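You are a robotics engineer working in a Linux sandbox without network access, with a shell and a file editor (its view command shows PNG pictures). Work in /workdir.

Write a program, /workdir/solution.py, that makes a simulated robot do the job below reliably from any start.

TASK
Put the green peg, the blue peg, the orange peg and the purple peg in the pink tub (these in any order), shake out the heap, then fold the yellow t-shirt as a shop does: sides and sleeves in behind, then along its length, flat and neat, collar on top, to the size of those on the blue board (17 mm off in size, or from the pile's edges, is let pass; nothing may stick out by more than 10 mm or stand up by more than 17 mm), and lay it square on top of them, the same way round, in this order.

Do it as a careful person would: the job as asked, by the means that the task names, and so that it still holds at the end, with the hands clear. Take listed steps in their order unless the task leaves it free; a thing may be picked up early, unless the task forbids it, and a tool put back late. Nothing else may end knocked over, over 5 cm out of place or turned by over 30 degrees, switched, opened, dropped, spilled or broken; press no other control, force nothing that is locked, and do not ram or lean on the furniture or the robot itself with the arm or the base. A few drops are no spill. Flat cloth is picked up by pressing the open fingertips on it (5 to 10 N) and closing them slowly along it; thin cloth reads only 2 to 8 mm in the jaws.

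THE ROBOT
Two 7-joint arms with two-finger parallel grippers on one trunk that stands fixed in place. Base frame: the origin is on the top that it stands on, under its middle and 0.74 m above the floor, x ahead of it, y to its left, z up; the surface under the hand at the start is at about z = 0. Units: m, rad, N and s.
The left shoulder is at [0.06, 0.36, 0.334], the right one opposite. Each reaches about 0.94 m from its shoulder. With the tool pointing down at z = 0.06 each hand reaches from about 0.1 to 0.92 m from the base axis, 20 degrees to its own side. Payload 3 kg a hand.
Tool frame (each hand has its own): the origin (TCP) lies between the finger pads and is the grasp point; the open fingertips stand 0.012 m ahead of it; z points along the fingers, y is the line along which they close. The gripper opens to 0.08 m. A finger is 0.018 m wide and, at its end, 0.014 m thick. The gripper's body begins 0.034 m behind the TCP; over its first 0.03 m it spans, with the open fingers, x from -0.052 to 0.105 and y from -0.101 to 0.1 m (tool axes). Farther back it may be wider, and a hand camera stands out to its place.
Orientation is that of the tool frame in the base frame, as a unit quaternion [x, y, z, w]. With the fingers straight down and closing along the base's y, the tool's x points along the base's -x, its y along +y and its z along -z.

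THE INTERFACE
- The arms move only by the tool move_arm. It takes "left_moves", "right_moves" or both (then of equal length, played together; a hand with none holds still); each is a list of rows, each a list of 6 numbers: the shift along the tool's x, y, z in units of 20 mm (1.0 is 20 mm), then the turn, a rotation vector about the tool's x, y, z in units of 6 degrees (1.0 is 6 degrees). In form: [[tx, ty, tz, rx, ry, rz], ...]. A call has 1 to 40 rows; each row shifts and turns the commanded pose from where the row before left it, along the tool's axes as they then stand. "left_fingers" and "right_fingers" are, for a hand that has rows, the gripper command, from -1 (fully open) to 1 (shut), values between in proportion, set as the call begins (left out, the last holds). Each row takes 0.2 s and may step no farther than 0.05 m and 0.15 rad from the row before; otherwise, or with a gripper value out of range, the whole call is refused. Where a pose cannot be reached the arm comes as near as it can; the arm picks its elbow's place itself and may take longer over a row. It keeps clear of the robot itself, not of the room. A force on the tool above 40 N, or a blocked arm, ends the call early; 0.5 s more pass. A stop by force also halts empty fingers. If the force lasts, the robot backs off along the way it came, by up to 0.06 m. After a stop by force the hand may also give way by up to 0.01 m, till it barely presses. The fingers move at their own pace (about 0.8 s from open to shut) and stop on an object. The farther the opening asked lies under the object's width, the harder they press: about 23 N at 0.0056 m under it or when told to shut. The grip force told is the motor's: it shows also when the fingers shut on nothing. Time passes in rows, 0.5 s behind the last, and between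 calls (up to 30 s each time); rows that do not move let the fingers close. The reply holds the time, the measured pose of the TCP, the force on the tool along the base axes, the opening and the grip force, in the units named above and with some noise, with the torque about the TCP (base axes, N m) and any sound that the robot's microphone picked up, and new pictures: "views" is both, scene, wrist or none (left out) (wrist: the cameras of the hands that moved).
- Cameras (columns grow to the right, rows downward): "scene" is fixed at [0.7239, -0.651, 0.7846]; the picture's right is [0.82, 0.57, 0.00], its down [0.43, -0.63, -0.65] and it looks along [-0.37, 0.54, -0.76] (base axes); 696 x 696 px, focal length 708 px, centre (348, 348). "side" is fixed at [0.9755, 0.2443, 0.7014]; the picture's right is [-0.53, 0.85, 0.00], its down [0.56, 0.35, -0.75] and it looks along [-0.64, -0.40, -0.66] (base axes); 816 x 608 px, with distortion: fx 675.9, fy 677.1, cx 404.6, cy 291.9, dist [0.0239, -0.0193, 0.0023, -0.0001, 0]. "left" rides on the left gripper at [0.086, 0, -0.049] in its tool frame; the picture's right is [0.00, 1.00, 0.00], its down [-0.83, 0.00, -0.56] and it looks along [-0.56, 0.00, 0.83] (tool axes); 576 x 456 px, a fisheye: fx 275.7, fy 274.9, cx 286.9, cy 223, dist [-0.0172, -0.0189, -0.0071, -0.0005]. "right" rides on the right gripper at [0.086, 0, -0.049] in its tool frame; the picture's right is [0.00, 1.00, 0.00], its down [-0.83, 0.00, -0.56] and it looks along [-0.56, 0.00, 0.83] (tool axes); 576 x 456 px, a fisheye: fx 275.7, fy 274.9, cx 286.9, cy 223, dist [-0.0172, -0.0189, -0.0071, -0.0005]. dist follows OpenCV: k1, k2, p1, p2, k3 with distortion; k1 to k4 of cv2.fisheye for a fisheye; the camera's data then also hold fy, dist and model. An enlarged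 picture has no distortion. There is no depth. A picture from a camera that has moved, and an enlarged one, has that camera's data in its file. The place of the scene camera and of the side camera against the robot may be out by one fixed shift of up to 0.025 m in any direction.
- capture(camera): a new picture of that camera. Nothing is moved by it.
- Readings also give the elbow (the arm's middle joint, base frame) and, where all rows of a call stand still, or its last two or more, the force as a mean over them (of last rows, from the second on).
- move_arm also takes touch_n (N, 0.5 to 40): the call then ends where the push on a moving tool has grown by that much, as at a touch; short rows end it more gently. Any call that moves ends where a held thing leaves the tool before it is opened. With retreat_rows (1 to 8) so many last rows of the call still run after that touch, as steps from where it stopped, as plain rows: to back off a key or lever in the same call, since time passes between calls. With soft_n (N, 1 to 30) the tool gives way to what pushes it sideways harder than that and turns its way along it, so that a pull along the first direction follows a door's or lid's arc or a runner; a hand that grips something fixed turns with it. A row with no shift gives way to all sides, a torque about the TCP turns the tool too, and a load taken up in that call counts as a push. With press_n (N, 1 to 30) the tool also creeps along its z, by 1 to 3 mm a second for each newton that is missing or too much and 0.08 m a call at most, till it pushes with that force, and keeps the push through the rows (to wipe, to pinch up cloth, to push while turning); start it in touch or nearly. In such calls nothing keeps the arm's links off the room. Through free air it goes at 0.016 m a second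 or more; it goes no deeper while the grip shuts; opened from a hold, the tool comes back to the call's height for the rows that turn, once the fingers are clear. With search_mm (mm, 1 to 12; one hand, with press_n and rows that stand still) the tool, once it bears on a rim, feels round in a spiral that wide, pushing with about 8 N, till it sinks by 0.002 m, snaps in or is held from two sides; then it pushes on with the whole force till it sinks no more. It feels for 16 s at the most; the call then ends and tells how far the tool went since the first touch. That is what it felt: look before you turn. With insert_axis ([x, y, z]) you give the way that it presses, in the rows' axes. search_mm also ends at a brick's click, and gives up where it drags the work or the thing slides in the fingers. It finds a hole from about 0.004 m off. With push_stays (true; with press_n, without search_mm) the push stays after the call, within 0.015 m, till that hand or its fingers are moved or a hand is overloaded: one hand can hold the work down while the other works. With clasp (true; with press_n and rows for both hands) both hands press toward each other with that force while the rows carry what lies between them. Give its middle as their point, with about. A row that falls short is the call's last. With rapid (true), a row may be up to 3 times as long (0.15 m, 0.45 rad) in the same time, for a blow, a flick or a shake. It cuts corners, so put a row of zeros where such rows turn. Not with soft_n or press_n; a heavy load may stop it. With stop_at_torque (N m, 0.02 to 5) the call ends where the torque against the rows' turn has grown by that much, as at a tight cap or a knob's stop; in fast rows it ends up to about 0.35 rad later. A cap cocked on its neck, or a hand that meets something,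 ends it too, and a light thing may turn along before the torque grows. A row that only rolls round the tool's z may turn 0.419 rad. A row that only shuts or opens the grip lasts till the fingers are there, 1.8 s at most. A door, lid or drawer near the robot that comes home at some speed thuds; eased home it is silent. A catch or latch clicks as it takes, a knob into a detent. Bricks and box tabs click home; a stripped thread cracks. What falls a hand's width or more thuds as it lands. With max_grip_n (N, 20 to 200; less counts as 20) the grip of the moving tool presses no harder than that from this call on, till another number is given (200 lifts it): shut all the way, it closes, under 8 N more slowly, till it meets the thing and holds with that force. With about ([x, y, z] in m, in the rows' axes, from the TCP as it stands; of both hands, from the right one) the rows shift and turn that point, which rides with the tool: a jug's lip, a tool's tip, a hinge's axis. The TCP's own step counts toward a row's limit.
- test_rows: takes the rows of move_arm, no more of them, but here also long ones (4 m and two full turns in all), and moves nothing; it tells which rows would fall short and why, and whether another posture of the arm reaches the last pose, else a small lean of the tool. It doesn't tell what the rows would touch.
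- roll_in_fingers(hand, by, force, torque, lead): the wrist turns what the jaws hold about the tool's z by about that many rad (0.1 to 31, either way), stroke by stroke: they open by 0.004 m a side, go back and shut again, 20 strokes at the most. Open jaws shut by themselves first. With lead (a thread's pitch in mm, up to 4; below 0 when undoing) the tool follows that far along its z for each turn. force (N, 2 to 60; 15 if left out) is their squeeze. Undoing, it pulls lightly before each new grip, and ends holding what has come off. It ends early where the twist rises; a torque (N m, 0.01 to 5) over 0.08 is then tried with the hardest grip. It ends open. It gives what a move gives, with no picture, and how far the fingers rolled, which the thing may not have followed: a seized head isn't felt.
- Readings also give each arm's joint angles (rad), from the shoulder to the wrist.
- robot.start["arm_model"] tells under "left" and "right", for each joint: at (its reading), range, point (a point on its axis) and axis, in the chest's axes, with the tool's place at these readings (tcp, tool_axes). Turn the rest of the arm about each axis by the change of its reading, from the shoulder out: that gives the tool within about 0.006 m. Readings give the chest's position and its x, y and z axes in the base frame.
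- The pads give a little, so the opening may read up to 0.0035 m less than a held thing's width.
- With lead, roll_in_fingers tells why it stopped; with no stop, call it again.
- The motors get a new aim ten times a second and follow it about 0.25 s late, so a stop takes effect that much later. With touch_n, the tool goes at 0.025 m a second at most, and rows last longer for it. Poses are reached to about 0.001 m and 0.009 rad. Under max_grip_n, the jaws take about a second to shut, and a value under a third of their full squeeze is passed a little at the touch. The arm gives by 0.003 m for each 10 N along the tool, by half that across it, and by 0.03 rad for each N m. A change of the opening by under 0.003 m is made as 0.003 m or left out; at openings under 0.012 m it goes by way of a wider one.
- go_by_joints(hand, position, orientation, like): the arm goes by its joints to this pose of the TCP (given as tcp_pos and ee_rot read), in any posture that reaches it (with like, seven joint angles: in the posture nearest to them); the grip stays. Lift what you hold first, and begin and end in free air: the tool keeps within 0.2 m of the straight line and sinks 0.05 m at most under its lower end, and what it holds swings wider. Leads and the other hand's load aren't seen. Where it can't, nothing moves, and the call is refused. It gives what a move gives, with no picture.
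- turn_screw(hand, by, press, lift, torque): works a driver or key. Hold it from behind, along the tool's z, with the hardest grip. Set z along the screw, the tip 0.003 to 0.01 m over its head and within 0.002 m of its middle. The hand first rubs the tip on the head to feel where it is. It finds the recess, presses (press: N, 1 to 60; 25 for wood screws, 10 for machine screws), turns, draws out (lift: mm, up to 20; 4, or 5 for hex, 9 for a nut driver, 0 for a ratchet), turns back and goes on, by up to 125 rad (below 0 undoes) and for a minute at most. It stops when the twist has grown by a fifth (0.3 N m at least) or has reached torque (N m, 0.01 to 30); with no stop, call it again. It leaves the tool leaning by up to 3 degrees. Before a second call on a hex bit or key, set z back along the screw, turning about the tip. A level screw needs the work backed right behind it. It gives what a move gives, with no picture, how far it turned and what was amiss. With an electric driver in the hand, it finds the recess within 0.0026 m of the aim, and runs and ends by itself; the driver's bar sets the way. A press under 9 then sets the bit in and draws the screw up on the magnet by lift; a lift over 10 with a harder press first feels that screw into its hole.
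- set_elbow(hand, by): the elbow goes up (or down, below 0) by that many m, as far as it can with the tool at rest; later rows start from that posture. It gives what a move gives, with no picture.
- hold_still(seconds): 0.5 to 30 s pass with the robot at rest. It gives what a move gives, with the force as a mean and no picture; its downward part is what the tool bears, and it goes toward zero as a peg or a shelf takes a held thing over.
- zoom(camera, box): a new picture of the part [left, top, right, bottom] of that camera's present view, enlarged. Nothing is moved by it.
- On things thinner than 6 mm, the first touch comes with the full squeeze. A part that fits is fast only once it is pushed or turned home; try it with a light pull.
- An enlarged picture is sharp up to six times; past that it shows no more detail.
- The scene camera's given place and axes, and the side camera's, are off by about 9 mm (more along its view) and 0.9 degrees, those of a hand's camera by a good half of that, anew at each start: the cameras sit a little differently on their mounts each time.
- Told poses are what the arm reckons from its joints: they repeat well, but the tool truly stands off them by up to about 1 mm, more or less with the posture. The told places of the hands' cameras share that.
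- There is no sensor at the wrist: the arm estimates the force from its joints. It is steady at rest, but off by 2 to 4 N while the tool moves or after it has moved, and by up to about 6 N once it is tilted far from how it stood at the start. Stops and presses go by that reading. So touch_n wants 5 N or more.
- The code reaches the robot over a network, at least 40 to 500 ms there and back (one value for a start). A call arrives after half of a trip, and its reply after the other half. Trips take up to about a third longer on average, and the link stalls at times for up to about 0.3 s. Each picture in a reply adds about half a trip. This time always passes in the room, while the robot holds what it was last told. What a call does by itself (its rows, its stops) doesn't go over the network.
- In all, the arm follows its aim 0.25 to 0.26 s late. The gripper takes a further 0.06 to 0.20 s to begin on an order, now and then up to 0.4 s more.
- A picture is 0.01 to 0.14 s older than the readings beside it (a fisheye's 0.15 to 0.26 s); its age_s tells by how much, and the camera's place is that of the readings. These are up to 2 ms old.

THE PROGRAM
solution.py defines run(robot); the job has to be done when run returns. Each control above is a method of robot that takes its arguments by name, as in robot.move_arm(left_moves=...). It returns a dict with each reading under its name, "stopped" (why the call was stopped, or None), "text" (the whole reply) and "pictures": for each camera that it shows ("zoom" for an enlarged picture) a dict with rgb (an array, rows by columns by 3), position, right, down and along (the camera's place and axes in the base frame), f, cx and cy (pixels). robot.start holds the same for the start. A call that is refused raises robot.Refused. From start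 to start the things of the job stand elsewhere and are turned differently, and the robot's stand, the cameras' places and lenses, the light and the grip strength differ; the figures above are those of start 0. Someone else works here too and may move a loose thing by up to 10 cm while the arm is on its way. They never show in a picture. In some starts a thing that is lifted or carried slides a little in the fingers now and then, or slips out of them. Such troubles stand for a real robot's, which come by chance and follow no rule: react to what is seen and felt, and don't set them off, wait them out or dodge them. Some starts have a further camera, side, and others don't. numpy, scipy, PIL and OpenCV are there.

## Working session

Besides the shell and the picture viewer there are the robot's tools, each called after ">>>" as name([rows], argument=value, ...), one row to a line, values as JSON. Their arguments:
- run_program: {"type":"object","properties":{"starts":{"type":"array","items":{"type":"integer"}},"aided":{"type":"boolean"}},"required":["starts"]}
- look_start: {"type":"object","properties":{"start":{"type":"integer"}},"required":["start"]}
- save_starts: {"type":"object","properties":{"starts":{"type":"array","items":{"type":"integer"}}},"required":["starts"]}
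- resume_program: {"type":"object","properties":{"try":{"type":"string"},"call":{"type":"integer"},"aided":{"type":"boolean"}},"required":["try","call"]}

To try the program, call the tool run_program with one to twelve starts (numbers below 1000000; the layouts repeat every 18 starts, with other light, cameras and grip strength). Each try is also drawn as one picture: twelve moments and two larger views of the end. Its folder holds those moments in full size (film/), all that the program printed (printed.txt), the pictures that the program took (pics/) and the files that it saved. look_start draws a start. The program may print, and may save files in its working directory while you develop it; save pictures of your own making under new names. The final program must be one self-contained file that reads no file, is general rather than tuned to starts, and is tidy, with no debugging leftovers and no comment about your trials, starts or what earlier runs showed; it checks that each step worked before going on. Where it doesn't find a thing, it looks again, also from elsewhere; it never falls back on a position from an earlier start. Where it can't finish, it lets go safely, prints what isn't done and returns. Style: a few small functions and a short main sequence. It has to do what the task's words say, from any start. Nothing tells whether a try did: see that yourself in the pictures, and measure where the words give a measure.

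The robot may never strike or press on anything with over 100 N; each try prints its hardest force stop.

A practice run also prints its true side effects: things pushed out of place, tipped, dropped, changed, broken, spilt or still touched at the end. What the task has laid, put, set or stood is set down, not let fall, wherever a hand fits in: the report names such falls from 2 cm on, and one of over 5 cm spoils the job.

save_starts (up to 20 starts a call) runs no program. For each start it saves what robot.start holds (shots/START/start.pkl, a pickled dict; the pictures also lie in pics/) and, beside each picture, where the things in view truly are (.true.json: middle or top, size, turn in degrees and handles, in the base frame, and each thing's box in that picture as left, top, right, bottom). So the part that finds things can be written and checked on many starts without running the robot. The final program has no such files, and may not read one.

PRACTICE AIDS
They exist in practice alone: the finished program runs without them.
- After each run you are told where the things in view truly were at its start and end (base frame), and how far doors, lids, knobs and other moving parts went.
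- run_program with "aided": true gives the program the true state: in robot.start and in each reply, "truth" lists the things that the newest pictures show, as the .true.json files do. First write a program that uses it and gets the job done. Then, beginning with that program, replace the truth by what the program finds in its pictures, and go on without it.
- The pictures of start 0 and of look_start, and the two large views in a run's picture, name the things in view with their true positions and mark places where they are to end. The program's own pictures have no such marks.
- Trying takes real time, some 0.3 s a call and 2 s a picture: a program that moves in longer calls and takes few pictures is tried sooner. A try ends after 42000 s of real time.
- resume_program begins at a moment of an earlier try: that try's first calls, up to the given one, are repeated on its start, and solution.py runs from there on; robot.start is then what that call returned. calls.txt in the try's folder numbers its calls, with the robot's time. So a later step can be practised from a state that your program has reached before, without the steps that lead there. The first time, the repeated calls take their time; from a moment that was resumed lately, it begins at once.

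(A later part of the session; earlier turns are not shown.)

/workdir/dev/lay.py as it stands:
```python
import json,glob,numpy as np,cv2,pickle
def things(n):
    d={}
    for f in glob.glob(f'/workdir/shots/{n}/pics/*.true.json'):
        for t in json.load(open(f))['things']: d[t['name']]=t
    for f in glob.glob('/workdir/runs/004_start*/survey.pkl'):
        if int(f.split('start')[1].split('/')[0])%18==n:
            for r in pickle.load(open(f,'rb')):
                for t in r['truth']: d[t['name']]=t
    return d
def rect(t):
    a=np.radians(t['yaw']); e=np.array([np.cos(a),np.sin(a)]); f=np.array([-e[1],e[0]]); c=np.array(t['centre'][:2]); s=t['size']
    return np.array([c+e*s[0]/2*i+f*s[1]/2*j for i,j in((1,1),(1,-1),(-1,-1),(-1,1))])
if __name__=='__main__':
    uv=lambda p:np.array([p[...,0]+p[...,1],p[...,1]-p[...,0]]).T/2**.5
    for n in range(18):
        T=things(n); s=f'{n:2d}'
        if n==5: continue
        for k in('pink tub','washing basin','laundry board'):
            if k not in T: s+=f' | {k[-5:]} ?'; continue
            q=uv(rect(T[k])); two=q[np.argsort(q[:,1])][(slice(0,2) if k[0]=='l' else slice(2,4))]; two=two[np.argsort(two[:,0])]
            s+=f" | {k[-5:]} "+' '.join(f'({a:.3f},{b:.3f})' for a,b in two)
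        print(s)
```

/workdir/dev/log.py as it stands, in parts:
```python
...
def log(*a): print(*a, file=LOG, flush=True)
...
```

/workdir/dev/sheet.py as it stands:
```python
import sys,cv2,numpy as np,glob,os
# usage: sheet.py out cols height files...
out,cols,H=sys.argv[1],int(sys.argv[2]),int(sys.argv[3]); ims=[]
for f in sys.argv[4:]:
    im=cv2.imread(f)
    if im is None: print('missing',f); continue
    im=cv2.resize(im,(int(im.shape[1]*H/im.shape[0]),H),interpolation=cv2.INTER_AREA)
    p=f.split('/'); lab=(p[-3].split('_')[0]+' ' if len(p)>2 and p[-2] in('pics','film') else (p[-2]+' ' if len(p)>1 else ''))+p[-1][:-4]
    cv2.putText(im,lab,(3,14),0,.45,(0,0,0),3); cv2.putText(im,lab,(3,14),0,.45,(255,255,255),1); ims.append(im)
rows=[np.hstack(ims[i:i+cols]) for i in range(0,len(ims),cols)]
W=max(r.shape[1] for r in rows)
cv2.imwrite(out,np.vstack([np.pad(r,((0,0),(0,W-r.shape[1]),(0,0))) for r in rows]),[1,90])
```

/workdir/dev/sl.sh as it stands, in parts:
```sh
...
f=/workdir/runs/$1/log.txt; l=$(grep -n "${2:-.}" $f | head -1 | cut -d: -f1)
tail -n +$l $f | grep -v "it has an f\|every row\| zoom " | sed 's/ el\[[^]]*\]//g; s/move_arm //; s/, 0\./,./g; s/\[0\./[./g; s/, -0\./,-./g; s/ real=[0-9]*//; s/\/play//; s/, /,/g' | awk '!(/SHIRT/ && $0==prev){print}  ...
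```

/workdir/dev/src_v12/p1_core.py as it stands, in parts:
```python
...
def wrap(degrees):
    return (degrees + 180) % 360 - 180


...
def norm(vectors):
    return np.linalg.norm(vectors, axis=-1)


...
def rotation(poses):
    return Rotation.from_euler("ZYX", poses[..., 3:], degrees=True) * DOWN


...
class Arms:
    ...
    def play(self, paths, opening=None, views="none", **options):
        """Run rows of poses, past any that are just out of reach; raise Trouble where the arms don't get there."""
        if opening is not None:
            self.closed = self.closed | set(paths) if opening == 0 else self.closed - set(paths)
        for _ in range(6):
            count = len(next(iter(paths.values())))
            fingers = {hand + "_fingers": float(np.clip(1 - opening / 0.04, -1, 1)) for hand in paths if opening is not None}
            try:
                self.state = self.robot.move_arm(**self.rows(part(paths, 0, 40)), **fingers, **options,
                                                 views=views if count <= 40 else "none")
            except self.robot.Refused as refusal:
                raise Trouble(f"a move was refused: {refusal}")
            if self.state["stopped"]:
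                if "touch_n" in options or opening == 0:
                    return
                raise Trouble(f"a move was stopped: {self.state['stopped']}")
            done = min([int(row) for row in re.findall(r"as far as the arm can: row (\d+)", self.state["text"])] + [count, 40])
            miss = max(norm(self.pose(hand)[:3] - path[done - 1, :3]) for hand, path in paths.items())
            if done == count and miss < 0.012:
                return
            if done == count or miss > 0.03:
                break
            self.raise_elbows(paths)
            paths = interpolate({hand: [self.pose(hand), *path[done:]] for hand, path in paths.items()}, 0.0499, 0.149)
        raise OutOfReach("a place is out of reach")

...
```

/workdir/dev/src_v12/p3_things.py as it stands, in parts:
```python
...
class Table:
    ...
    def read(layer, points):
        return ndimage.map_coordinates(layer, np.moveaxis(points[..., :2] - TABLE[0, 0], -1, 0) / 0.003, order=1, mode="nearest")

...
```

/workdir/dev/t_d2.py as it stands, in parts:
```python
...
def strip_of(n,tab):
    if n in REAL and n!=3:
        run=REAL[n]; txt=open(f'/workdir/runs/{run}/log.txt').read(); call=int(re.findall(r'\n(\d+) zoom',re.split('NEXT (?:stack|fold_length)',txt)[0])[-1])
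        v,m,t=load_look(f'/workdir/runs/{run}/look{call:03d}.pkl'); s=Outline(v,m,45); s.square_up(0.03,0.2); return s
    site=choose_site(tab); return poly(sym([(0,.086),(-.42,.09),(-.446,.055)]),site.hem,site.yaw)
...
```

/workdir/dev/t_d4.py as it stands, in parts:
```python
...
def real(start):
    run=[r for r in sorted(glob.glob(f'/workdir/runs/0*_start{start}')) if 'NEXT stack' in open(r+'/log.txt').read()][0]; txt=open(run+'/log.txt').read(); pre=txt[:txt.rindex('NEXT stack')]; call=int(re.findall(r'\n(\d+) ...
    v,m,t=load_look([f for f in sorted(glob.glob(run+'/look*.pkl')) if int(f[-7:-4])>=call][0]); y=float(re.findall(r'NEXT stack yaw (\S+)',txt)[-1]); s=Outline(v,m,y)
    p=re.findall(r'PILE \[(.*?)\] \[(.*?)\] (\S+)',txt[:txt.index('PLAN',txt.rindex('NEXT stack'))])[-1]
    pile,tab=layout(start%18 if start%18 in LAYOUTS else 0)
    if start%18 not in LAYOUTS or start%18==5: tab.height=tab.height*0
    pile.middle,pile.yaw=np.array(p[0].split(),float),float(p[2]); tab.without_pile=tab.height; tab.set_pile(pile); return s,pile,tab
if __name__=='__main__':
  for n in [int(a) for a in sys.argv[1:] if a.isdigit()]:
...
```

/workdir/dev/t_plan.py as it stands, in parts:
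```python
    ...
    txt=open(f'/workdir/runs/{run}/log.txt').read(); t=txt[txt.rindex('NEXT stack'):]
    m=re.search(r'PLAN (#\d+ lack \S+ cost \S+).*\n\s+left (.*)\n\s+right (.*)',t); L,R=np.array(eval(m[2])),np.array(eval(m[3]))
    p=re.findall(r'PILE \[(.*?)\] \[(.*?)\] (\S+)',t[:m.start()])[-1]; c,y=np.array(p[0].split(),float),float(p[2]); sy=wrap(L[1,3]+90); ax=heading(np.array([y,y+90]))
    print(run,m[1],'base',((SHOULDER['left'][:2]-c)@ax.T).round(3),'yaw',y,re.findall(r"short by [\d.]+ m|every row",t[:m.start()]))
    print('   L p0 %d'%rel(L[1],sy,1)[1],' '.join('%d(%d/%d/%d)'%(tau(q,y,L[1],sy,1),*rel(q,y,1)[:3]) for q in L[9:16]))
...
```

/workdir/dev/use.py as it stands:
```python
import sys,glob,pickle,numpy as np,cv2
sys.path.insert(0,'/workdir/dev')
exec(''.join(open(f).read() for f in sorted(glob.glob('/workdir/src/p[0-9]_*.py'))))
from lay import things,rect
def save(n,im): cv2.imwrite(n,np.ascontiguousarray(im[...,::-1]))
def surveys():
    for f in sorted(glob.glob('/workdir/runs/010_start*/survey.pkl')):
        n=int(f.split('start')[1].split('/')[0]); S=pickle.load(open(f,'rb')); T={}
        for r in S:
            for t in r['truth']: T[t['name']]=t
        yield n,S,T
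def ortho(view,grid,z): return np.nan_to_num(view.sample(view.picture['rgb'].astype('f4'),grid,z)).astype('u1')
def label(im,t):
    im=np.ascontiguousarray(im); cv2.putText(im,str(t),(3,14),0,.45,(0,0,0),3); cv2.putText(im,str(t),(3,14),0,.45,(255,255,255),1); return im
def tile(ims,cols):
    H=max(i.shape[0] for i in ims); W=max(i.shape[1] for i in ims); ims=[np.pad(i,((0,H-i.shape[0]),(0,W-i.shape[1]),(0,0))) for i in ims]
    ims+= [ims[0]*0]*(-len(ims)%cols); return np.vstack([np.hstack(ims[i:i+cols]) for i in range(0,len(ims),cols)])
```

View /workdir/dev/v/a.jpg

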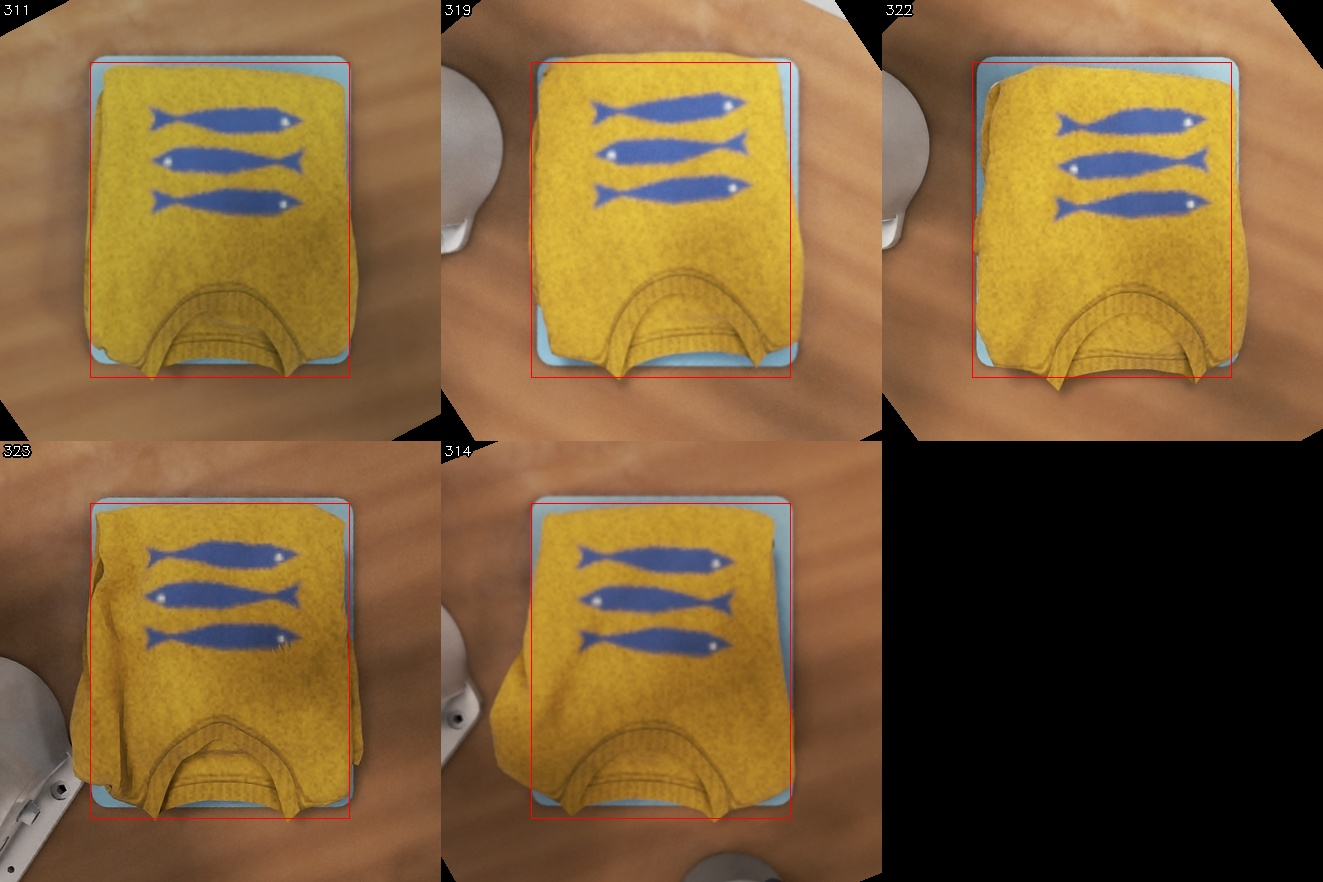

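```bash
cd /workdir/dev; cat > t_cr.py <<'E'
from use import *
import re
def crease(q,y,q0,y0,side):
    f=lambda q,y:Rotation.from_euler('z',-y,degrees=True)*rotation(q); r=f(q,y)*f(q0,y0).inv(); d=r.apply([0,side,0]); n=r.apply([1,0,0]); up=np.cross([1,0,0],d)*side; up/=norm(up)
    return np.degrees(np.arcsin(-d[2])),np.degrees(np.arctan2(d[0],d[1]*side)),np.degrees(np.arctan2(-n[2],n[0]))
if __name__=='__main__':
  for run in sys.argv[1:]:
    txt=open(f'/workdir/runs/{run}/log.txt').read(); t=txt[txt.rindex('NEXT stack'):]
    m=re.search(r'PLAN (#\d+ lack \S+ cost \S+).*\n\s+left (.*)\n\s+right (.*)',t); L,R=np.array(eval(m[2])),np.array(eval(m[3]))
    p=re.findall(r'PILE \[(.*?)\] \[(.*?)\] (\S+)',t[:m.start()])[-1]; c,y=np.array(p[0].split(),float),float(p[2]); sy=wrap(L[1,3]+90)
    print(run[-3:],'L',' '.join('%3d/%3d/%3d |'%crease(q,y if i>7 else sy if i<8 else y,L[1],sy,1) for i,q in enumerate(L) if i in (6,7,9,10,11,12,13,14)))
    print('    R',' '.join('%3d/%3d/%3d |'%crease(q,y if i>7 else sy,R[4],sy,-1) for i,q in enumerate(R) if i in (6,7,9,10,11,12,13,14)))
E
echo "dip / yaw(outer end toward +u) / roll   at waypoints 6 7 9 10 11 12 13 14"; python3 t_cr.py 028_start289 028_start293 028_start299 028_start300 028_start302 028_start303 031_start311 031_start317 031_start319 031_start322 031_start323 031_start314; ls ../runs/031_start314/pics | tail -32 | tr '\n' ' ';  ls ../runs/031_start323/pics | tail -32 | tr '\n' ' '
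```

```text
dip / yaw(outer end toward +u) / roll   at waypoints 6 7 9 10 11 12 13 14
289 L  32/  0/  0 |  30/-11/ 14 |  29/  0/  3 |  25/ 11/ -5 |  10/ 30/-14 | -18/-28/ 26 |  -3/-19/ 36 |   2/-17/ 31 |
    R  50/  0/  0 |  50/  0/  0 |  51/  0/  0 |  54/ -2/  0 |  54/-18/ -4 |  54/-22/ -4 |  54/ -9/  1 |  35/ -8/  8 |
293 L  32/  0/  0 |  30/-11/ 14 |  26/-22/ 29 |  26/-22/ 29 |  26/-22/ 29 |  20/-19/ 26 |  16/-19/ 25 |  16/-23/ 26 |
    R  35/  0/  0 |  35/  0/  0 |  35/  0/  0 |  35/  0/  0 |  35/  0/  0 |  29/  5/  6 |  24/  6/ 11 |  22/  6/ 15 |
299 L  36/  0/  0 |  31/-11/ 13 |  32/ -4/  4 |  32/  7/ -8 |  21/ 17/-20 | -19/-23/ 12 | -14/-27/ 16 |  -6/-26/ 20 |
    R  37/  0/  0 |  37/  0/  0 |  38/ -4/ -4 |  38/ -5/ -6 |  50/-17/-11 |  52/-23/-12 |  44/-21/ -8 |  41/-14/  0 |
300 L  34/  0/  0 |  31/-11/ 14 |  24/-14/ 27 |  13/-11/ 35 |  10/-15/ 42 |   9/-22/ 33 |  14/-21/ 28 |  17/-24/ 27 |
    R  35/  0/  0 |  35/  0/  0 |  36/  0/  0 |  36/  0/  0 |  36/  0/  0 |  32/  2/  3 |  27/  4/ 10 |  22/  7/ 16 |
302 L  33/  0/  0 |  31/ 11/-14 |  32/ 15/-17 |  33/ 13/-14 |  20/ 15/-25 |  -2/ 26/-25 |  -1/-19/ 13 |   3/-25/ 26 |
    R  50/  0/  0 |  50/  0/  0 |  50/  0/  0 |  50/  0/  0 |  50/  0/  0 |  54/  9/  2 |  54/  0/  2 |  35/ -1/  8 |
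303 L  33/  0/  0 |  31/ 11/-14 |  27/ 22/-29 |  27/ 22/-29 |  27/ 23/-29 |   6/ 20/-18 |   2/  4/  2 |  -3/-37/ 35 |
    R  35/  0/  0 |  35/  0/  0 |  35/  0/  0 |  35/  0/  0 |  35/  0/  0 |  35/  6/  6 |  54/  1/  2 |  28/  0/ 12 |
311 L  35/  0/  0 |  31/-11/ 14 |  27/-19/ 29 |  27/-19/ 29 |  27/-19/ 29 |  20/-17/ 27 |  17/-16/ 26 |  17/-18/ 26 |
    R  36/  0/  0 |  36/  0/  0 |  35/ -3/  0 |  35/ -3/  0 |  35/ -3/  0 |  29/  1/  6 |  24/  4/ 11 |  25/  5/ 15 |
317 L  49/  5/ -3 |  30/ 16/-19 |  25/ 27/-32 |  24/ 27/-33 |  22/ 31/-39 |  11/ 26/-33 |   2/ 18/-22 | -20/-45/ 46 |
    R  23/  1/  0 |  24/  2/  1 |  22/ -4/  0 |  22/ -4/  0 |  22/ -5/ -1 |  17/  0/  2 |  40/  8/  3 |  40/-21/  1 |
319 L  39/  0/  0 |  31/ 11/-14 |  26/ 26/-30 |  26/ 27/-31 |  21/ 33/-42 |  -7/ 46/-66 |  -3/-22/ 16 |   2/-24/ 30 |
    R  31/  0/  0 |  31/  0/  0 |  31/ -3/  0 |  31/ -3/  0 |  32/ -2/  0 |  35/ 13/  4 |  35/  0/  1 |  23/ -1/  5 |
322 L  38/  0/  0 |  30/ 11/-14 |  26/ 25/-29 |  26/ 25/-29 |  24/ 28/-34 |  -3/ 48/-58 |   0/-16/ 15 |   4/-25/ 30 |
    R  31/  0/  0 |  31/  0/  0 |  30/ -3/  0 |  30/ -3/  0 |  32/ -2/  0 |  35/ 14/  4 |  35/ -2/  1 |  24/  3/  6 |
323 L  35/  0/  0 |  32/-12/ 14 |   3/-18/ 68 |   5/-16/ 66 |  11/-32/ 59 |  15/-26/ 42 |  17/-16/ 25 |  17/-19/ 25 |
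    R  35/  0/  0 |  35/  0/  0 |  35/ -3/  0 |  35/ -3/  0 |  35/ -3/  0 |  29/  1/  6 |  23/  4/ 12 |  21/  5/ 16 |
314 L  35/  0/  0 |  30/-11/ 14 |  23/-10/ 25 |  12/ -7/ 33 |   9/-11/ 44 |   9/-19/ 36 |  14/-16/ 27 |  18/-16/ 24 |
    R  36/  0/  0 |  36/  0/  0 |  36/ -1/  1 |  36/ -1/  1 |  35/ -3/  0 |  33/ -2/  2 |  31/  2/  7 |  27/  3/ 13 |
130_right.json 130_right.png 130_scene.json 130_scene.png 132_right.json 132_right.png 132_scene.json 132_scene.png 133_left.json 133_left.png 133_right.json 133_right.png 133_scene.json 133_scene.png 134_left.json 134_left.png 134_right.json 134_right.png 134_scene.json 134_scene.png 135_left.json 135_left.png 135_right.json 135_right.png 135_scene.json 135_scene.png 143_left.json 143_left.png 143_right.json 143_right.png 144_zoom.json 144_zoom.png 178_right.json 178_right.png 178_scene.json 178_scene.png 180_right.json 180_right.png 180_scene.json 180_scene.png 181_left.json 181_left.png 181_right.json 181_right.png 181_scene.json 181_scene.png 182_left.json 182_left.png 182_right.json 182_right.png 182_scene.json 182_scene.png 183_left.json 183_left.png 183_right.json 183_right.png 183_scene.json 183_scene.png 193_left.json 193_left.png 193_right.json 193_right.png 194_zoom.json 194_zoom.png 
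```

```bash
cd /workdir/runs; for r in 031_start311 028_start299 028_start293; do echo "## $r"; grep "nip/shut" $r/log.txt | sed 's/move_arm //; s/ el\[[^]]*\]//g; s/real=[0-9]*//' | cut -c1-220; done; echo; grep -n -B3 -A3 "stopped\|put_peg\|take_peg" 031_start323/log.txt | sed 's/move_arm //; s/ el\[[^]]*\]//g; s/real=[0-9]*//' | grep -v "^--" | cut -c1-250 | head -60
```

```text
## 031_start311
49 pinch/nip/shut/play t=130.4   | l3 [0.143, -0.0695, 0.0151] [-48, 4, 0] F[-1.9, 0.2, 7.9] g0.0053 15.9
58 pinch/nip/shut/play t=155.2   | l3 [0.3272, 0.112, 0.0139] [-105, 0, 0] F[1.1, 1.5, 4.8] g0.0053 22.5 | r3 [0.2238, -0.2409, 0.0174] [75, 29, 0] F[0.9, -0.8, 1.8] g0.0032 21.7
71 pinch/nip/shut/play t=190.2   | l3 [0.6434, 0.3305, 0.0148] [-84, 0, 0] F[-2.3, -0.2, 6.0] g0.0028 22.0 | r3 [0.6741, 0.0513, 0.0162] [97, 16, 0] F[-0.2, -0.6, 4.0] g0.0028 22.2
81 pinch/nip/shut/play t=221.9   | l3 [0.6546, 0.2507, 0.0152] [0, 0, 0] F[-1.0, -1.1, 5.8] g0.0038 21.7 | r3 [0.2621, 0.2595, 0.0147] [180, 0, 0] F[1.1, -1.8, 4.5] g0.0038 21.9
89 pinch/nip/shut/play t=251.1   | l3 [0.6633, 0.1343, 0.0153] [3, 0, 0] F[-0.1, -0.9, 4.1] g0.0042 7.8 | r3 [0.2738, 0.1136, 0.0147] [-177, 0, 0] F[0.2, -1.3, 5.3] g0.0038 21.5
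90 pinch/nip/shut/play t=252.3   | l3 [0.6633, 0.1343, 0.0153] [3, 0, 0] F[0.0, -0.9, 4.2] g0.0042 8.0 | r3 [0.2738, 0.1136, 0.0147] [-177, 0, 0] F[0.0, -1.7, 5.3] g0.0038 22.2
91 pinch/nip/shut/play t=253.6   | l3 [0.6633, 0.1343, 0.0153] [3, 0, 0] F[-0.1, -0.7, 4.2] g0.0042 7.9 | r3 [0.2738, 0.1136, 0.0147] [-177, 0, 0] F[-0.1, -1.6, 5.2] g0.0038 21.4
108 stack/nip/shut/play t=299.2   | l3 [0.4578, 0.2289, 0.0188] [-92, 43, 1] F[-1.1, 1.1, 10.8] g0.0063 15.8
111 stack/nip/shut/play t=310.1   | r3 [0.4533, 0.1165, 0.0182] [87, -24, 0] F[1.3, -2.1, 4.7] g0.0088 2.8
112 stack/nip/shut/play t=311.5   | r3 [0.4533, 0.1165, 0.0182] [87, -24, 0] F[1.1, -2.1, 4.6] g0.0088 3.2
113 stack/nip/shut/play t=312.8   | r3 [0.4533, 0.1165, 0.0182] [87, -24, 0] F[1.1, -2.1, 4.6] g0.0088 3.5
## 028_start299
51 pinch/nip/shut/play t=155.4   | r3 [0.3811, -0.5485, 0.0152] [20, 1, 0] F[-0.3, 0.9, 4.6] g0.0051 22.9
60 pinch/nip/shut/play t=185.9   | l3 [0.2881, -0.3104, 0.0147] [-37, 0, -1] F[-0.9, -1.9, 2.1] g0.0051 23.0 | r3 [0.5757, -0.5289, 0.0147] [-37, 0, 0] F[0.5, -0.1, 6.1] g0.0048 4.5
61 pinch/nip/shut/play t=187.4   | l3 [0.2881, -0.3104, 0.0147] [-37, 0, -1] F[-0.8, -1.8, 2.2] g0.0051 22.7 | r3 [0.5757, -0.5289, 0.0147] [-37, 0, 0] F[0.5, -0.1, 6.1] g0.0048 4.7
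62 pinch/nip/shut/play t=188.8   | l3 [0.2881, -0.3104, 0.0147] [-37, 0, -1] F[-0.9, -1.9, 2.3] g0.0051 23.0 | r3 [0.5757, -0.5289, 0.0147] [-37, 0, 0] F[0.5, -0.1, 6.1] g0.0048 4.2
76 pinch/nip/shut/play t=229.9   | l3 [0.3987, 0.1731, 0.0157] [-30, 5, 0] F[-0.1, -2.1, 0.9] g0.0027 23.5 | r3 [0.6399, 0.0333, 0.0148] [150, 0, 0] F[-1.1, 0.4, 5.0] g0.0024 22.8
86 pinch/nip/shut/play t=268.4   | l3 [0.4867, 0.1412, 0.0152] [-131, 0, 1] F[-1.4, 0.0, 6.6] g0.0039 23.0 | r3 [0.2275, -0.1524, 0.0163] [-130, -11, 0] F[2.1, 0.2, 2.4] g0.0045 7.4
95 pinch/nip/shut/play t=298.2   | l3 [0.5941, 0.0536, 0.0151] [-131, 0, 0] F[-2.0, -1.0, 5.7] g0.0036 22.8 | r3 [0.3362, -0.2435, 0.015] [48, 3, 0] F[-2.4, 2.4, 4.5] g0.0039 22.6
105 stack/nip/shut/play t=335.6   | l3 [0.3662, -0.0274, 0.019] [-42, 44, 0] F[-4.0, -1.8, 13.8] g0.0063 15.0
108 stack/nip/shut/play t=347.3   | r3 [0.4567, -0.1054, 0.0173] [139, -22, 0] F[-1.1, 1.0, 10.9] g0.0075 5.7
109 stack/nip/shut/play t=349.1   | r3 [0.4567, -0.1054, 0.0173] [139, -22, 0] F[-1.1, 1.0, 10.9] g0.0075 5.9
110 stack/nip/shut/play t=350.8   | r3 [0.4567, -0.1054, 0.0173] [139, -22, 0] F[-1.1, 1.0, 10.9] g0.0075 5.9
## 028_start293
48 pinch/nip/shut/play t=145.5   | l3 [0.1339, -0.0754, 0.0152] [-48, 9, 0] F[-0.2, 0.5, 3.2] g0.0048 20.0
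56 pinch/nip/shut/play t=166.5   | l3 [0.3151, 0.1045, 0.0135] [-101, 0, 0] F[-1.5, 0.1, 0.1] g0.0044 19.8 | r3 [0.2308, -0.2445, 0.017] [80, 29, 0] F[-0.1, -1.4, 5.5] g0.0035 20.7
69 pinch/nip/shut/play t=202.3   | l3 [0.5777, 0.3519, 0.0147] [-81, 5, 0] F[-1.4, 0.3, 3.8] g0.0022 19.8 | r3 [0.617, 0.0698, 0.0162] [99, 11, 0] F[-0.4, -2.6, 2.1] g0.0025 19.7
79 pinch/nip/shut/play t=240.4   | l3 [0.6007, 0.2608, 0.0147] [0, 0, 0] F[-0.5, 0.2, 4.5] g0.0048 6.0 | r3 [0.2106, 0.2678, 0.016] [-180, -8, 0] F[1.5, -0.4, 3.3] g0.0044 5.5
80 pinch/nip/shut/play t=241.8   | l3 [0.6007, 0.2608, 0.0147] [0, 0, 0] F[-0.3, 0.3, 4.5] g0.0048 6.1 | r3 [0.2106, 0.2678, 0.016] [-180, -8, 0] F[1.5, -0.5, 3.3] g0.0044 5.7
81 pinch/nip/shut/play t=243.2   | l3 [0.6007, 0.2608, 0.0147] [0, 0, 0] F[-0.6, 0.3, 4.5] g0.0048 6.0 | r3 [0.2106, 0.2678, 0.016] [-180, -8, 0] F[1.5, -0.4, 3.3] g0.0044 5.7
89 pinch/nip/shut/play t=273.4   | l3 [0.6031, 0.1267, 0.0148] [0, -1, 0] F[-0.1, 0.1, 4.7] g0.004 19.6 | r3 [0.2059, 0.1273, 0.015] [180, 0, 0] F[1.1, -0.6, 4.5] g0.0047 6.5
105 stack/nip/shut/play t=324.3   | l3 [0.3943, 0.2333, 0.0185] [-91, 43, 0] F[-1.0, 1.2, 8.0] g0.0075 14.2
108 stack/nip/shut/play t=336.3   | r3 [0.3926, 0.1246, 0.017] [89, -24, 0] F[-1.5, -1.1, 5.2] g0.0078 8.6

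1:1 put_pegs_away/survey/travel/play t=3.0   | l11 [0.4268, 0.2198, 0.6276] [0, 18, 0] F[0.3, -1.4, 1.5] g0.08 0.0 | r11 [0.4266, -0.3, 0.6271] [0, 18, 0] F[2.4, 0.5, -1.5] g0.08 0.1
2:2 put_pegs_away/survey/travel/play t=7.4   | l14 [0.4775, 0.5422, 0.423] [20, 22, 0] F[1.4, -0.4, 0.0] g0.08 0.1 | r14 [0.5191, 0.0353, 0.2888] [30, 15, 0] F[-0.6, 1.0, -0.4] g0.08 0.1
3:3 put_pegs_away/survey/travel/play t=12.2   | l17 [0.5209, -0.0159, 0.2903] [-30, 15, 0] F[0.5, -0.4, 1.0] g0.08 0.0 | r17 [0.388, -0.4824, 0.3721] [-20, 22, 0] F[1.1, 2.1, 0.3] g0.08 0.0
4:4 put_pegs_away/survey/travel/play t=18.3   | l23 [0.557, 0.1211, 0.3451] [180, 20, 0] F[1.5, 1.5, 2.3] g0.08 0.0 | r23 [0.4602, -0.4323, 0.3477] [90, 18, 0] F[-0.6, -1.3, 1.4] g0.08 0.0
5:5 put_pegs_away/survey/travel/play t=22.8   | l15 [0.44, 0.3256, 0.3832] [-90, 12, 0] F[2.5, -1.1, 1.3] g0.08 0.1 | r15 [0.5969, -0.1607, 0.344] [-180, 20, 0] F[1.0, -0.1, -1.3] g0.08 0.1
6:6 take_peg/go/travel/play t=30.2   | l18 [0.3001, 0.6604, 0.3208] [0, 0, 0] F[1.4, -1.0, 1.3] g0.04 0.0 | r18 [0.6294, 0.0036, 0.0904] [139, 5, 0] F[1.5, 1.7, -1.5] g0.04 0.0
7:7 put_peg/take_peg/follow/play t=32.3   | r3 [0.6288, 0.0025, 0.0407] [139, 8, 0] F[0.1, 1.1, 0.5] g0.04 0.1
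8:8 put_peg/take_peg/follow/play t=34.2  stopped in row 1 (right hand): the force on the tool changed by as much as was asked; the commanded pose now lies on the row's line, as far along as the tool got | r1 [0.6293, 0.0028, 0.0314] [139, 8, 1] F[-0.
9:       ["stopped in row 1 (right hand): the force on the tool changed by as much as was asked; the commanded pose now lies on the row's line, as far along as the tool got"]
10:9 put_pegs_away/let_go/follow/play t=35.8   | r3 [0.6277, 0.0016, 0.1493] [139, 8, 0] F[0.0, 1.1, -1.1] g0.04 0.1
11:10 put_pegs_away/survey/travel/play t=40.2   | l17 [0.4393, 0.3255, 0.3845] [-90, 12, 0] F[0.8, 0.1, 1.3] g0.04 0.1 | r17 [0.5965, -0.1603, 0.3447] [-180, 20, 0] F[-0.2, 3.0, -1.3] g0.04 0.1
12:11 put_pegs_away/survey/travel/play t=44.6   | l15 [0.5574, 0.1203, 0.3451] [-180, 20, 0] F[-0.2, 1.6, 1.6] g0.04 0.0 | r15 [0.4601, -0.4324, 0.3484] [90, 18, 0] F[1.2, 0.9, -1.7] g0.04 0.1
13:12 put_pegs_away/survey/travel/play t=50.7   | l23 [0.5211, -0.0149, 0.2905] [-30, 15, 0] F[0.8, 0.1, 2.3] g0.04 0.0 | r23 [0.3884, -0.4816, 0.3719] [-20, 22, 0] F[2.4, 1.1, -0.8] g0.04 0.1
14:13 put_pegs_away/survey/travel/play t=55.6   | l17 [0.4761, 0.5415, 0.4212] [20, 22, 0] F[1.6, -2.5, -0.6] g0.04 0.0 | r17 [0.5206, 0.0348, 0.2907] [30, 15, 0] F[2.6, -0.3, -0.6] g0.04 0.1
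15:14 put_pegs_away/survey/travel/play t=59.8   | l14 [0.4262, 0.2192, 0.6262] [0, 18, 0] F[0.6, -0.5, 0.9] g0.04 0.1 | r14 [0.4273, -0.3009, 0.6264] [0, 18, 0] F[1.4, 2.3, -0.7] g0.04 0.0
16:15 take_peg/go/travel/play t=67.4   | l24 [0.2982, 0.6587, 0.3194] [0, 0, 0] F[0.3, -0.1, 1.3] g0.04 0.1 | r24 [0.5462, 0.0896, 0.0891] [143, 0, 0] F[1.3, 2.8, 0.4] g0.04 0.0
17:16 put_peg/take_peg/follow/play t=69.5   | r3 [0.5406, 0.0947, 0.0397] [143, 0, 0] F[1.4, 1.4, 0.4] g0.04 0.1
18:17 put_peg/take_peg/follow/play t=71.3   | r1 [0.5403, 0.093, 0.0177] [143, 0, 0] F[0.3, 0.5, 2.0] g0.04 0.0
19:18 put_peg/take_peg/shut/play t=73.3   | r3 [0.5402, 0.0929, 0.0178] [143, 0, 0] F[0.4, 0.6, 2.3] g0.0166 41.7
20:19 put_peg/tub_under/follow/play t=76.9   | r13 [0.554, -0.3301, 0.2592] [102, 0, 0] F[1.5, 1.1, -0.4] g0.0166 41.8
21:20 put_pegs_away/put_peg/follow/play t=79.0   | r4 [0.5529, -0.3237, 0.0788] [101, 0, 0] F[0.4, 4.2, -0.9] g0.0163 41.5
22:21 put_pegs_away/put_peg/play t=81.9   | r2 [0.5512, -0.3248, 0.0298] [101, 0, 0] F[1.3, 2.5, 0.9] g0.0163 42.4
23:22 put_pegs_away/put_peg/play t=84.3   | r6 [0.5517, -0.3244, 0.1194] [102, 0, 0] F[0.4, 1.3, -1.2] g0.0244 0.0
24:23 take_peg/go/travel/play t=88.5   | l15 [0.3007, 0.6601, 0.3206] [0, 0, 0] F[1.2, -1.1, 0.9] g0.04 0.2 | r15 [0.4728, 0.163, 0.0887] [126, 0, 0] F[-0.3, 1.3, -1.3] g0.0405 0.0
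25:24 put_peg/take_peg/follow/play t=90.6   | r3 [0.4696, 0.1646, 0.041] [125, 0, 0] F[0.2, 0.9, -0.5] g0.0405 0.1
26:25 put_peg/take_peg/follow/play t=92.5   | r1 [0.4697, 0.1639, 0.0173] [125, 0, 0] F[0.6, 1.1, 0.6] g0.0405 0.1
27:26 put_peg/take_peg/shut/play t=94.5   | r3 [0.4698, 0.1638, 0.0174] [125, 0, 0] F[0.6, 1.0, 0.6] g0.0166 41.5
28:27 put_peg/tub_under/follow/play t=98.4   | r14 [0.5824, -0.317, 0.2614] [101, 0, 0] F[0.4, 4.6, -1.8] g0.0166 41.6
29:28 put_pegs_away/put_peg/follow/play t=100.5   | r4 [0.5842, -0.3176, 0.0788] [101, 0, 0] F[-1.2, -1.1, -1.5] g0.0166 42.3
30:29 put_pegs_away/put_peg/play t=103.7  stopped in row 2 (right hand): the force on the tool changed by as much as was asked; the commanded pose now lies on the row's line, as far along as the tool got | r2 [0.5822, -0.3182, 0.0336] [101, 0, 0] F[-
31:       ["stopped in row 2 (right hand): the force on the tool changed by as much as was asked; the commanded pose now lies on the row's line, as far along as the tool got"]
32:30 put_pegs_away/put_peg/play t=106.2   | r6 [0.583, -0.3183, 0.1208] [101, 0, 1] F[-0.9, 2.8, -1.4] g0.0246 0.0
33:31 take_peg/go/travel/play t=111.7   | l22 [0.3007, 0.6602, 0.3203] [0, 0, 0] F[-0.7, 0.3, 1.2] g0.04 0.1 | r22 [0.6027, -0.0311, 0.0897] [-42, 0, 0] F[1.3, 2.3, 0.0] g0.0396 0.1
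34:32 put_peg/take_peg/follow/play t=113.7   | r3 [0.6056, -0.0322, 0.0398] [-41, 0, 0] F[2.1, 1.5, -0.2] g0.0396 0.0
35:33 put_peg/take_peg/follow/play t=115.6  stopped in row 1 (right hand): the force on the tool changed by as much as was asked; the commanded pose now lies on the row's line, as far along as the tool got | r1 [0.6057, -0.0312, 0.03] [-41, 0, 0] F[0
36:       ["stopped in row 1 (right hand): the force on the tool changed by as much as was asked; the commanded pose now lies on the row's line, as far along as the tool got"]
37:34 put_pegs_away/let_go/follow/play t=117.2   | r3 [0.6052, -0.0315, 0.1502] [-41, 0, 0] F[0.9, 2.0, -1.3] g0.0396 0.1
38:35 put_pegs_away/survey/travel/play t=124.8   | l33 [0.44, 0.3258, 0.3839] [-90, 12, 0] F[1.1, 0.8, 0.9] g0.04 0.0 | r33 [0.5958, -0.159, 0.3444] [180, 20, 0] F[0.7, 1.7, 0.2] g0.0396 0.0
39:36 put_pegs_away/survey/travel/play t=129.3   | l15 [0.5553, 0.1195, 0.3448] [-180, 20, 0] F[2.5, 1.6, 2.7] g0.04 0.1 | r15 [0.4611, -0.4336, 0.3484] [90, 18, 0] F[0.0, 2.1, -0.5] g0.0396 0.0
40:37 put_pegs_away/survey/travel/play t=135.4   | l23 [0.5205, -0.0148, 0.2913] [-30, 15, 0] F[0.4, -1.3, 0.5] g0.04 0.2 | r23 [0.388, -0.4816, 0.3722] [-20, 22, 0] F[0.8, 2.8, -1.3] g0.0396 0.1
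41:38 put_pegs_away/survey/travel/play t=140.2   | l17 [0.4766, 0.5416, 0.4205] [20, 22, 0] F[1.9, -1.3, 1.3] g0.04 0.1 | r17 [0.5202, 0.0355, 0.2897] [30, 15, 0] F[-0.5, -0.1, 1.8] g0.0396 0.0
42:39 put_pegs_away/survey/travel/play t=144.5   | l14 [0.4259, 0.2196, 0.6273] [0, 18, 0] F[1.2, -0.8, 1.5] g0.04 0.0 | r14 [0.4267, -0.3011, 0.6265] [0, 18, 0] F[-0.2, 0.9, -1.3] g0.0396 0.0
43:40 take_peg/go/travel/play t=150.9   | l18 [0.2997, 0.6596, 0.3191] [0, 0, 0] F[1.9, -1.1, 2.2] g0.04 0.0 | r18 [0.6288, 0.0063, 0.0906] [-41, 0, 0] F[0.4, 0.2, 0.6] g0.0396 0.0
44:41 put_peg/take_peg/follow/play t=153.0   | r3 [0.6329, 0.0013, 0.0406] [-41, 0, 0] F[-0.8, 0.7, -0.1] g0.0396 0.0
45:42 put_peg/take_peg/follow/play t=154.9   | r1 [0.6315, 0.0027, 0.0178] [-41, 0, 0] F[-0.4, -0.4, -0.3] g0.0396 0.0
46:43 put_peg/take_peg/shut/play t=156.9   | r3 [0.6314, 0.0026, 0.0175] [-41, 0, 0] F[-0.4, -0.3, -0.4] g0.0168 42.9
47:44 put_peg/tub_under/follow/play t=160.9   | r11 [0.5721, -0.3414, 0.259] [11, 0, 0] F[0.5, 1.8, -1.4] g0.0168 42.7
48:45 put_pegs_away/put_peg/follow/play t=163.7   | r4 [0.5723, -0.3366, 0.0783] [11, 0, 0] F[1.5, 0.4, -0.6] g0.0168 42.0
49:46 put_pegs_away/put_peg/play t=166.1   | r1 [0.573, -0.3376, 0.0423] [11, 0, 0] F[1.6, 0.9, -0.4] g0.0168 42.2
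50:47 put_pegs_away/put_peg/play t=168.5   | r6 [0.5725, -0.3371, 0.1199] [11, 0, 0] F[1.4, 1.0, -1.1] g0.0246 0.2
51:48 take_peg/go/travel/play t=171.9   | l12 [0.3005, 0.6603, 0.3201] [0, 0, 0] F[0.7, -0.4, 2.6] g0.04 0.0 | r12 [0.6025, -0.0302, 0.0916] [-42, 0, 0] F[0.6, 2.5, 0.5] g0.0398 0.1
52:49 put_peg/take_peg/follow/play t=174.0   | r3 [0.6057, -0.0321, 0.0396] [-42, 0, 0] F[0.6, -0.3, 0.1] g0.0398 0.1
53:50 put_peg/take_peg/follow/play t=175.8   | r1 [0.6051, -0.0315, 0.0187] [-42, 0, 0] F[0.9, 2.3, -0.4] g0.0398 0.1
54:51 put_peg/take_peg/shut/play t=177.6   | r3 [0.605, -0.0315, 0.0187] [-42, 0, 0] F[0.9, 2.3, -0.4] g0.0166 41.9
55:52 put_peg/tub_under/follow/play t=180.8   | r10 [0.567, -0.305, 0.2612] [11, 0, 0] F[-0.8, 0.8, -1.4] g0.0166 41.6
56:53 put_pegs_away/put_peg/follow/play t=182.8   | r4 [0.5675, -0.3056, 0.0779] [11, 0, 0] F[0.2, 2.6, -0.2] g0.0166 42.1
57:54 put_pegs_away/put_peg/play t=185.3   | r1 [0.5667, -0.3063, 0.0413] [12, 0, 0] F[1.0, 2.7, 1.3] g0.0166 41.9
58:55 put_pegs_away/put_peg/play t=187.8   | r6 [0.5674, -0.3066, 0.1201] [11, 0, 0] F[1.0, -0.4, -0.1] g0.0246 0.1
59:56 put_pegs_away/survey/travel/play t=192.8   | l20 [0.5217, -0.0156, 0.2874] [-30, 15, 0] F[1.0, -0.1, 1.0] g0.04 0.2 | r20 [0.3873, -0.4794, 0.3728] [-20, 22, 0] F[0.2, 2.5, -0.4] g0.0246 0.1
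60:57 put_pegs_away/survey/travel/play t=197.6   | l17 [0.4789, 0.5423, 0.4225] [20, 22, 0] F[0.6, -0.9, 0.1] g0.04 0.0 | r17 [0.5238, 0.035, 0.2901] [30, 15, 0] F[-0.6, 0.8, 0.0] g0.0246 0.1
```

```bash
cd /workdir/runs; python3 ../dev/sheet.py ../dev/v/a.jpg 4 330 031_start314/pics/13[345]_left.png 031_start314/pics/133_scene.png 031_start323/pics/18[123]_left.png 031_start323/pics/181_scene.png $(ls 031_start317/pics/*_left.png | tail -3) $(ls 031_start317/film/* | tail -1)
```

```text
(no output)
```

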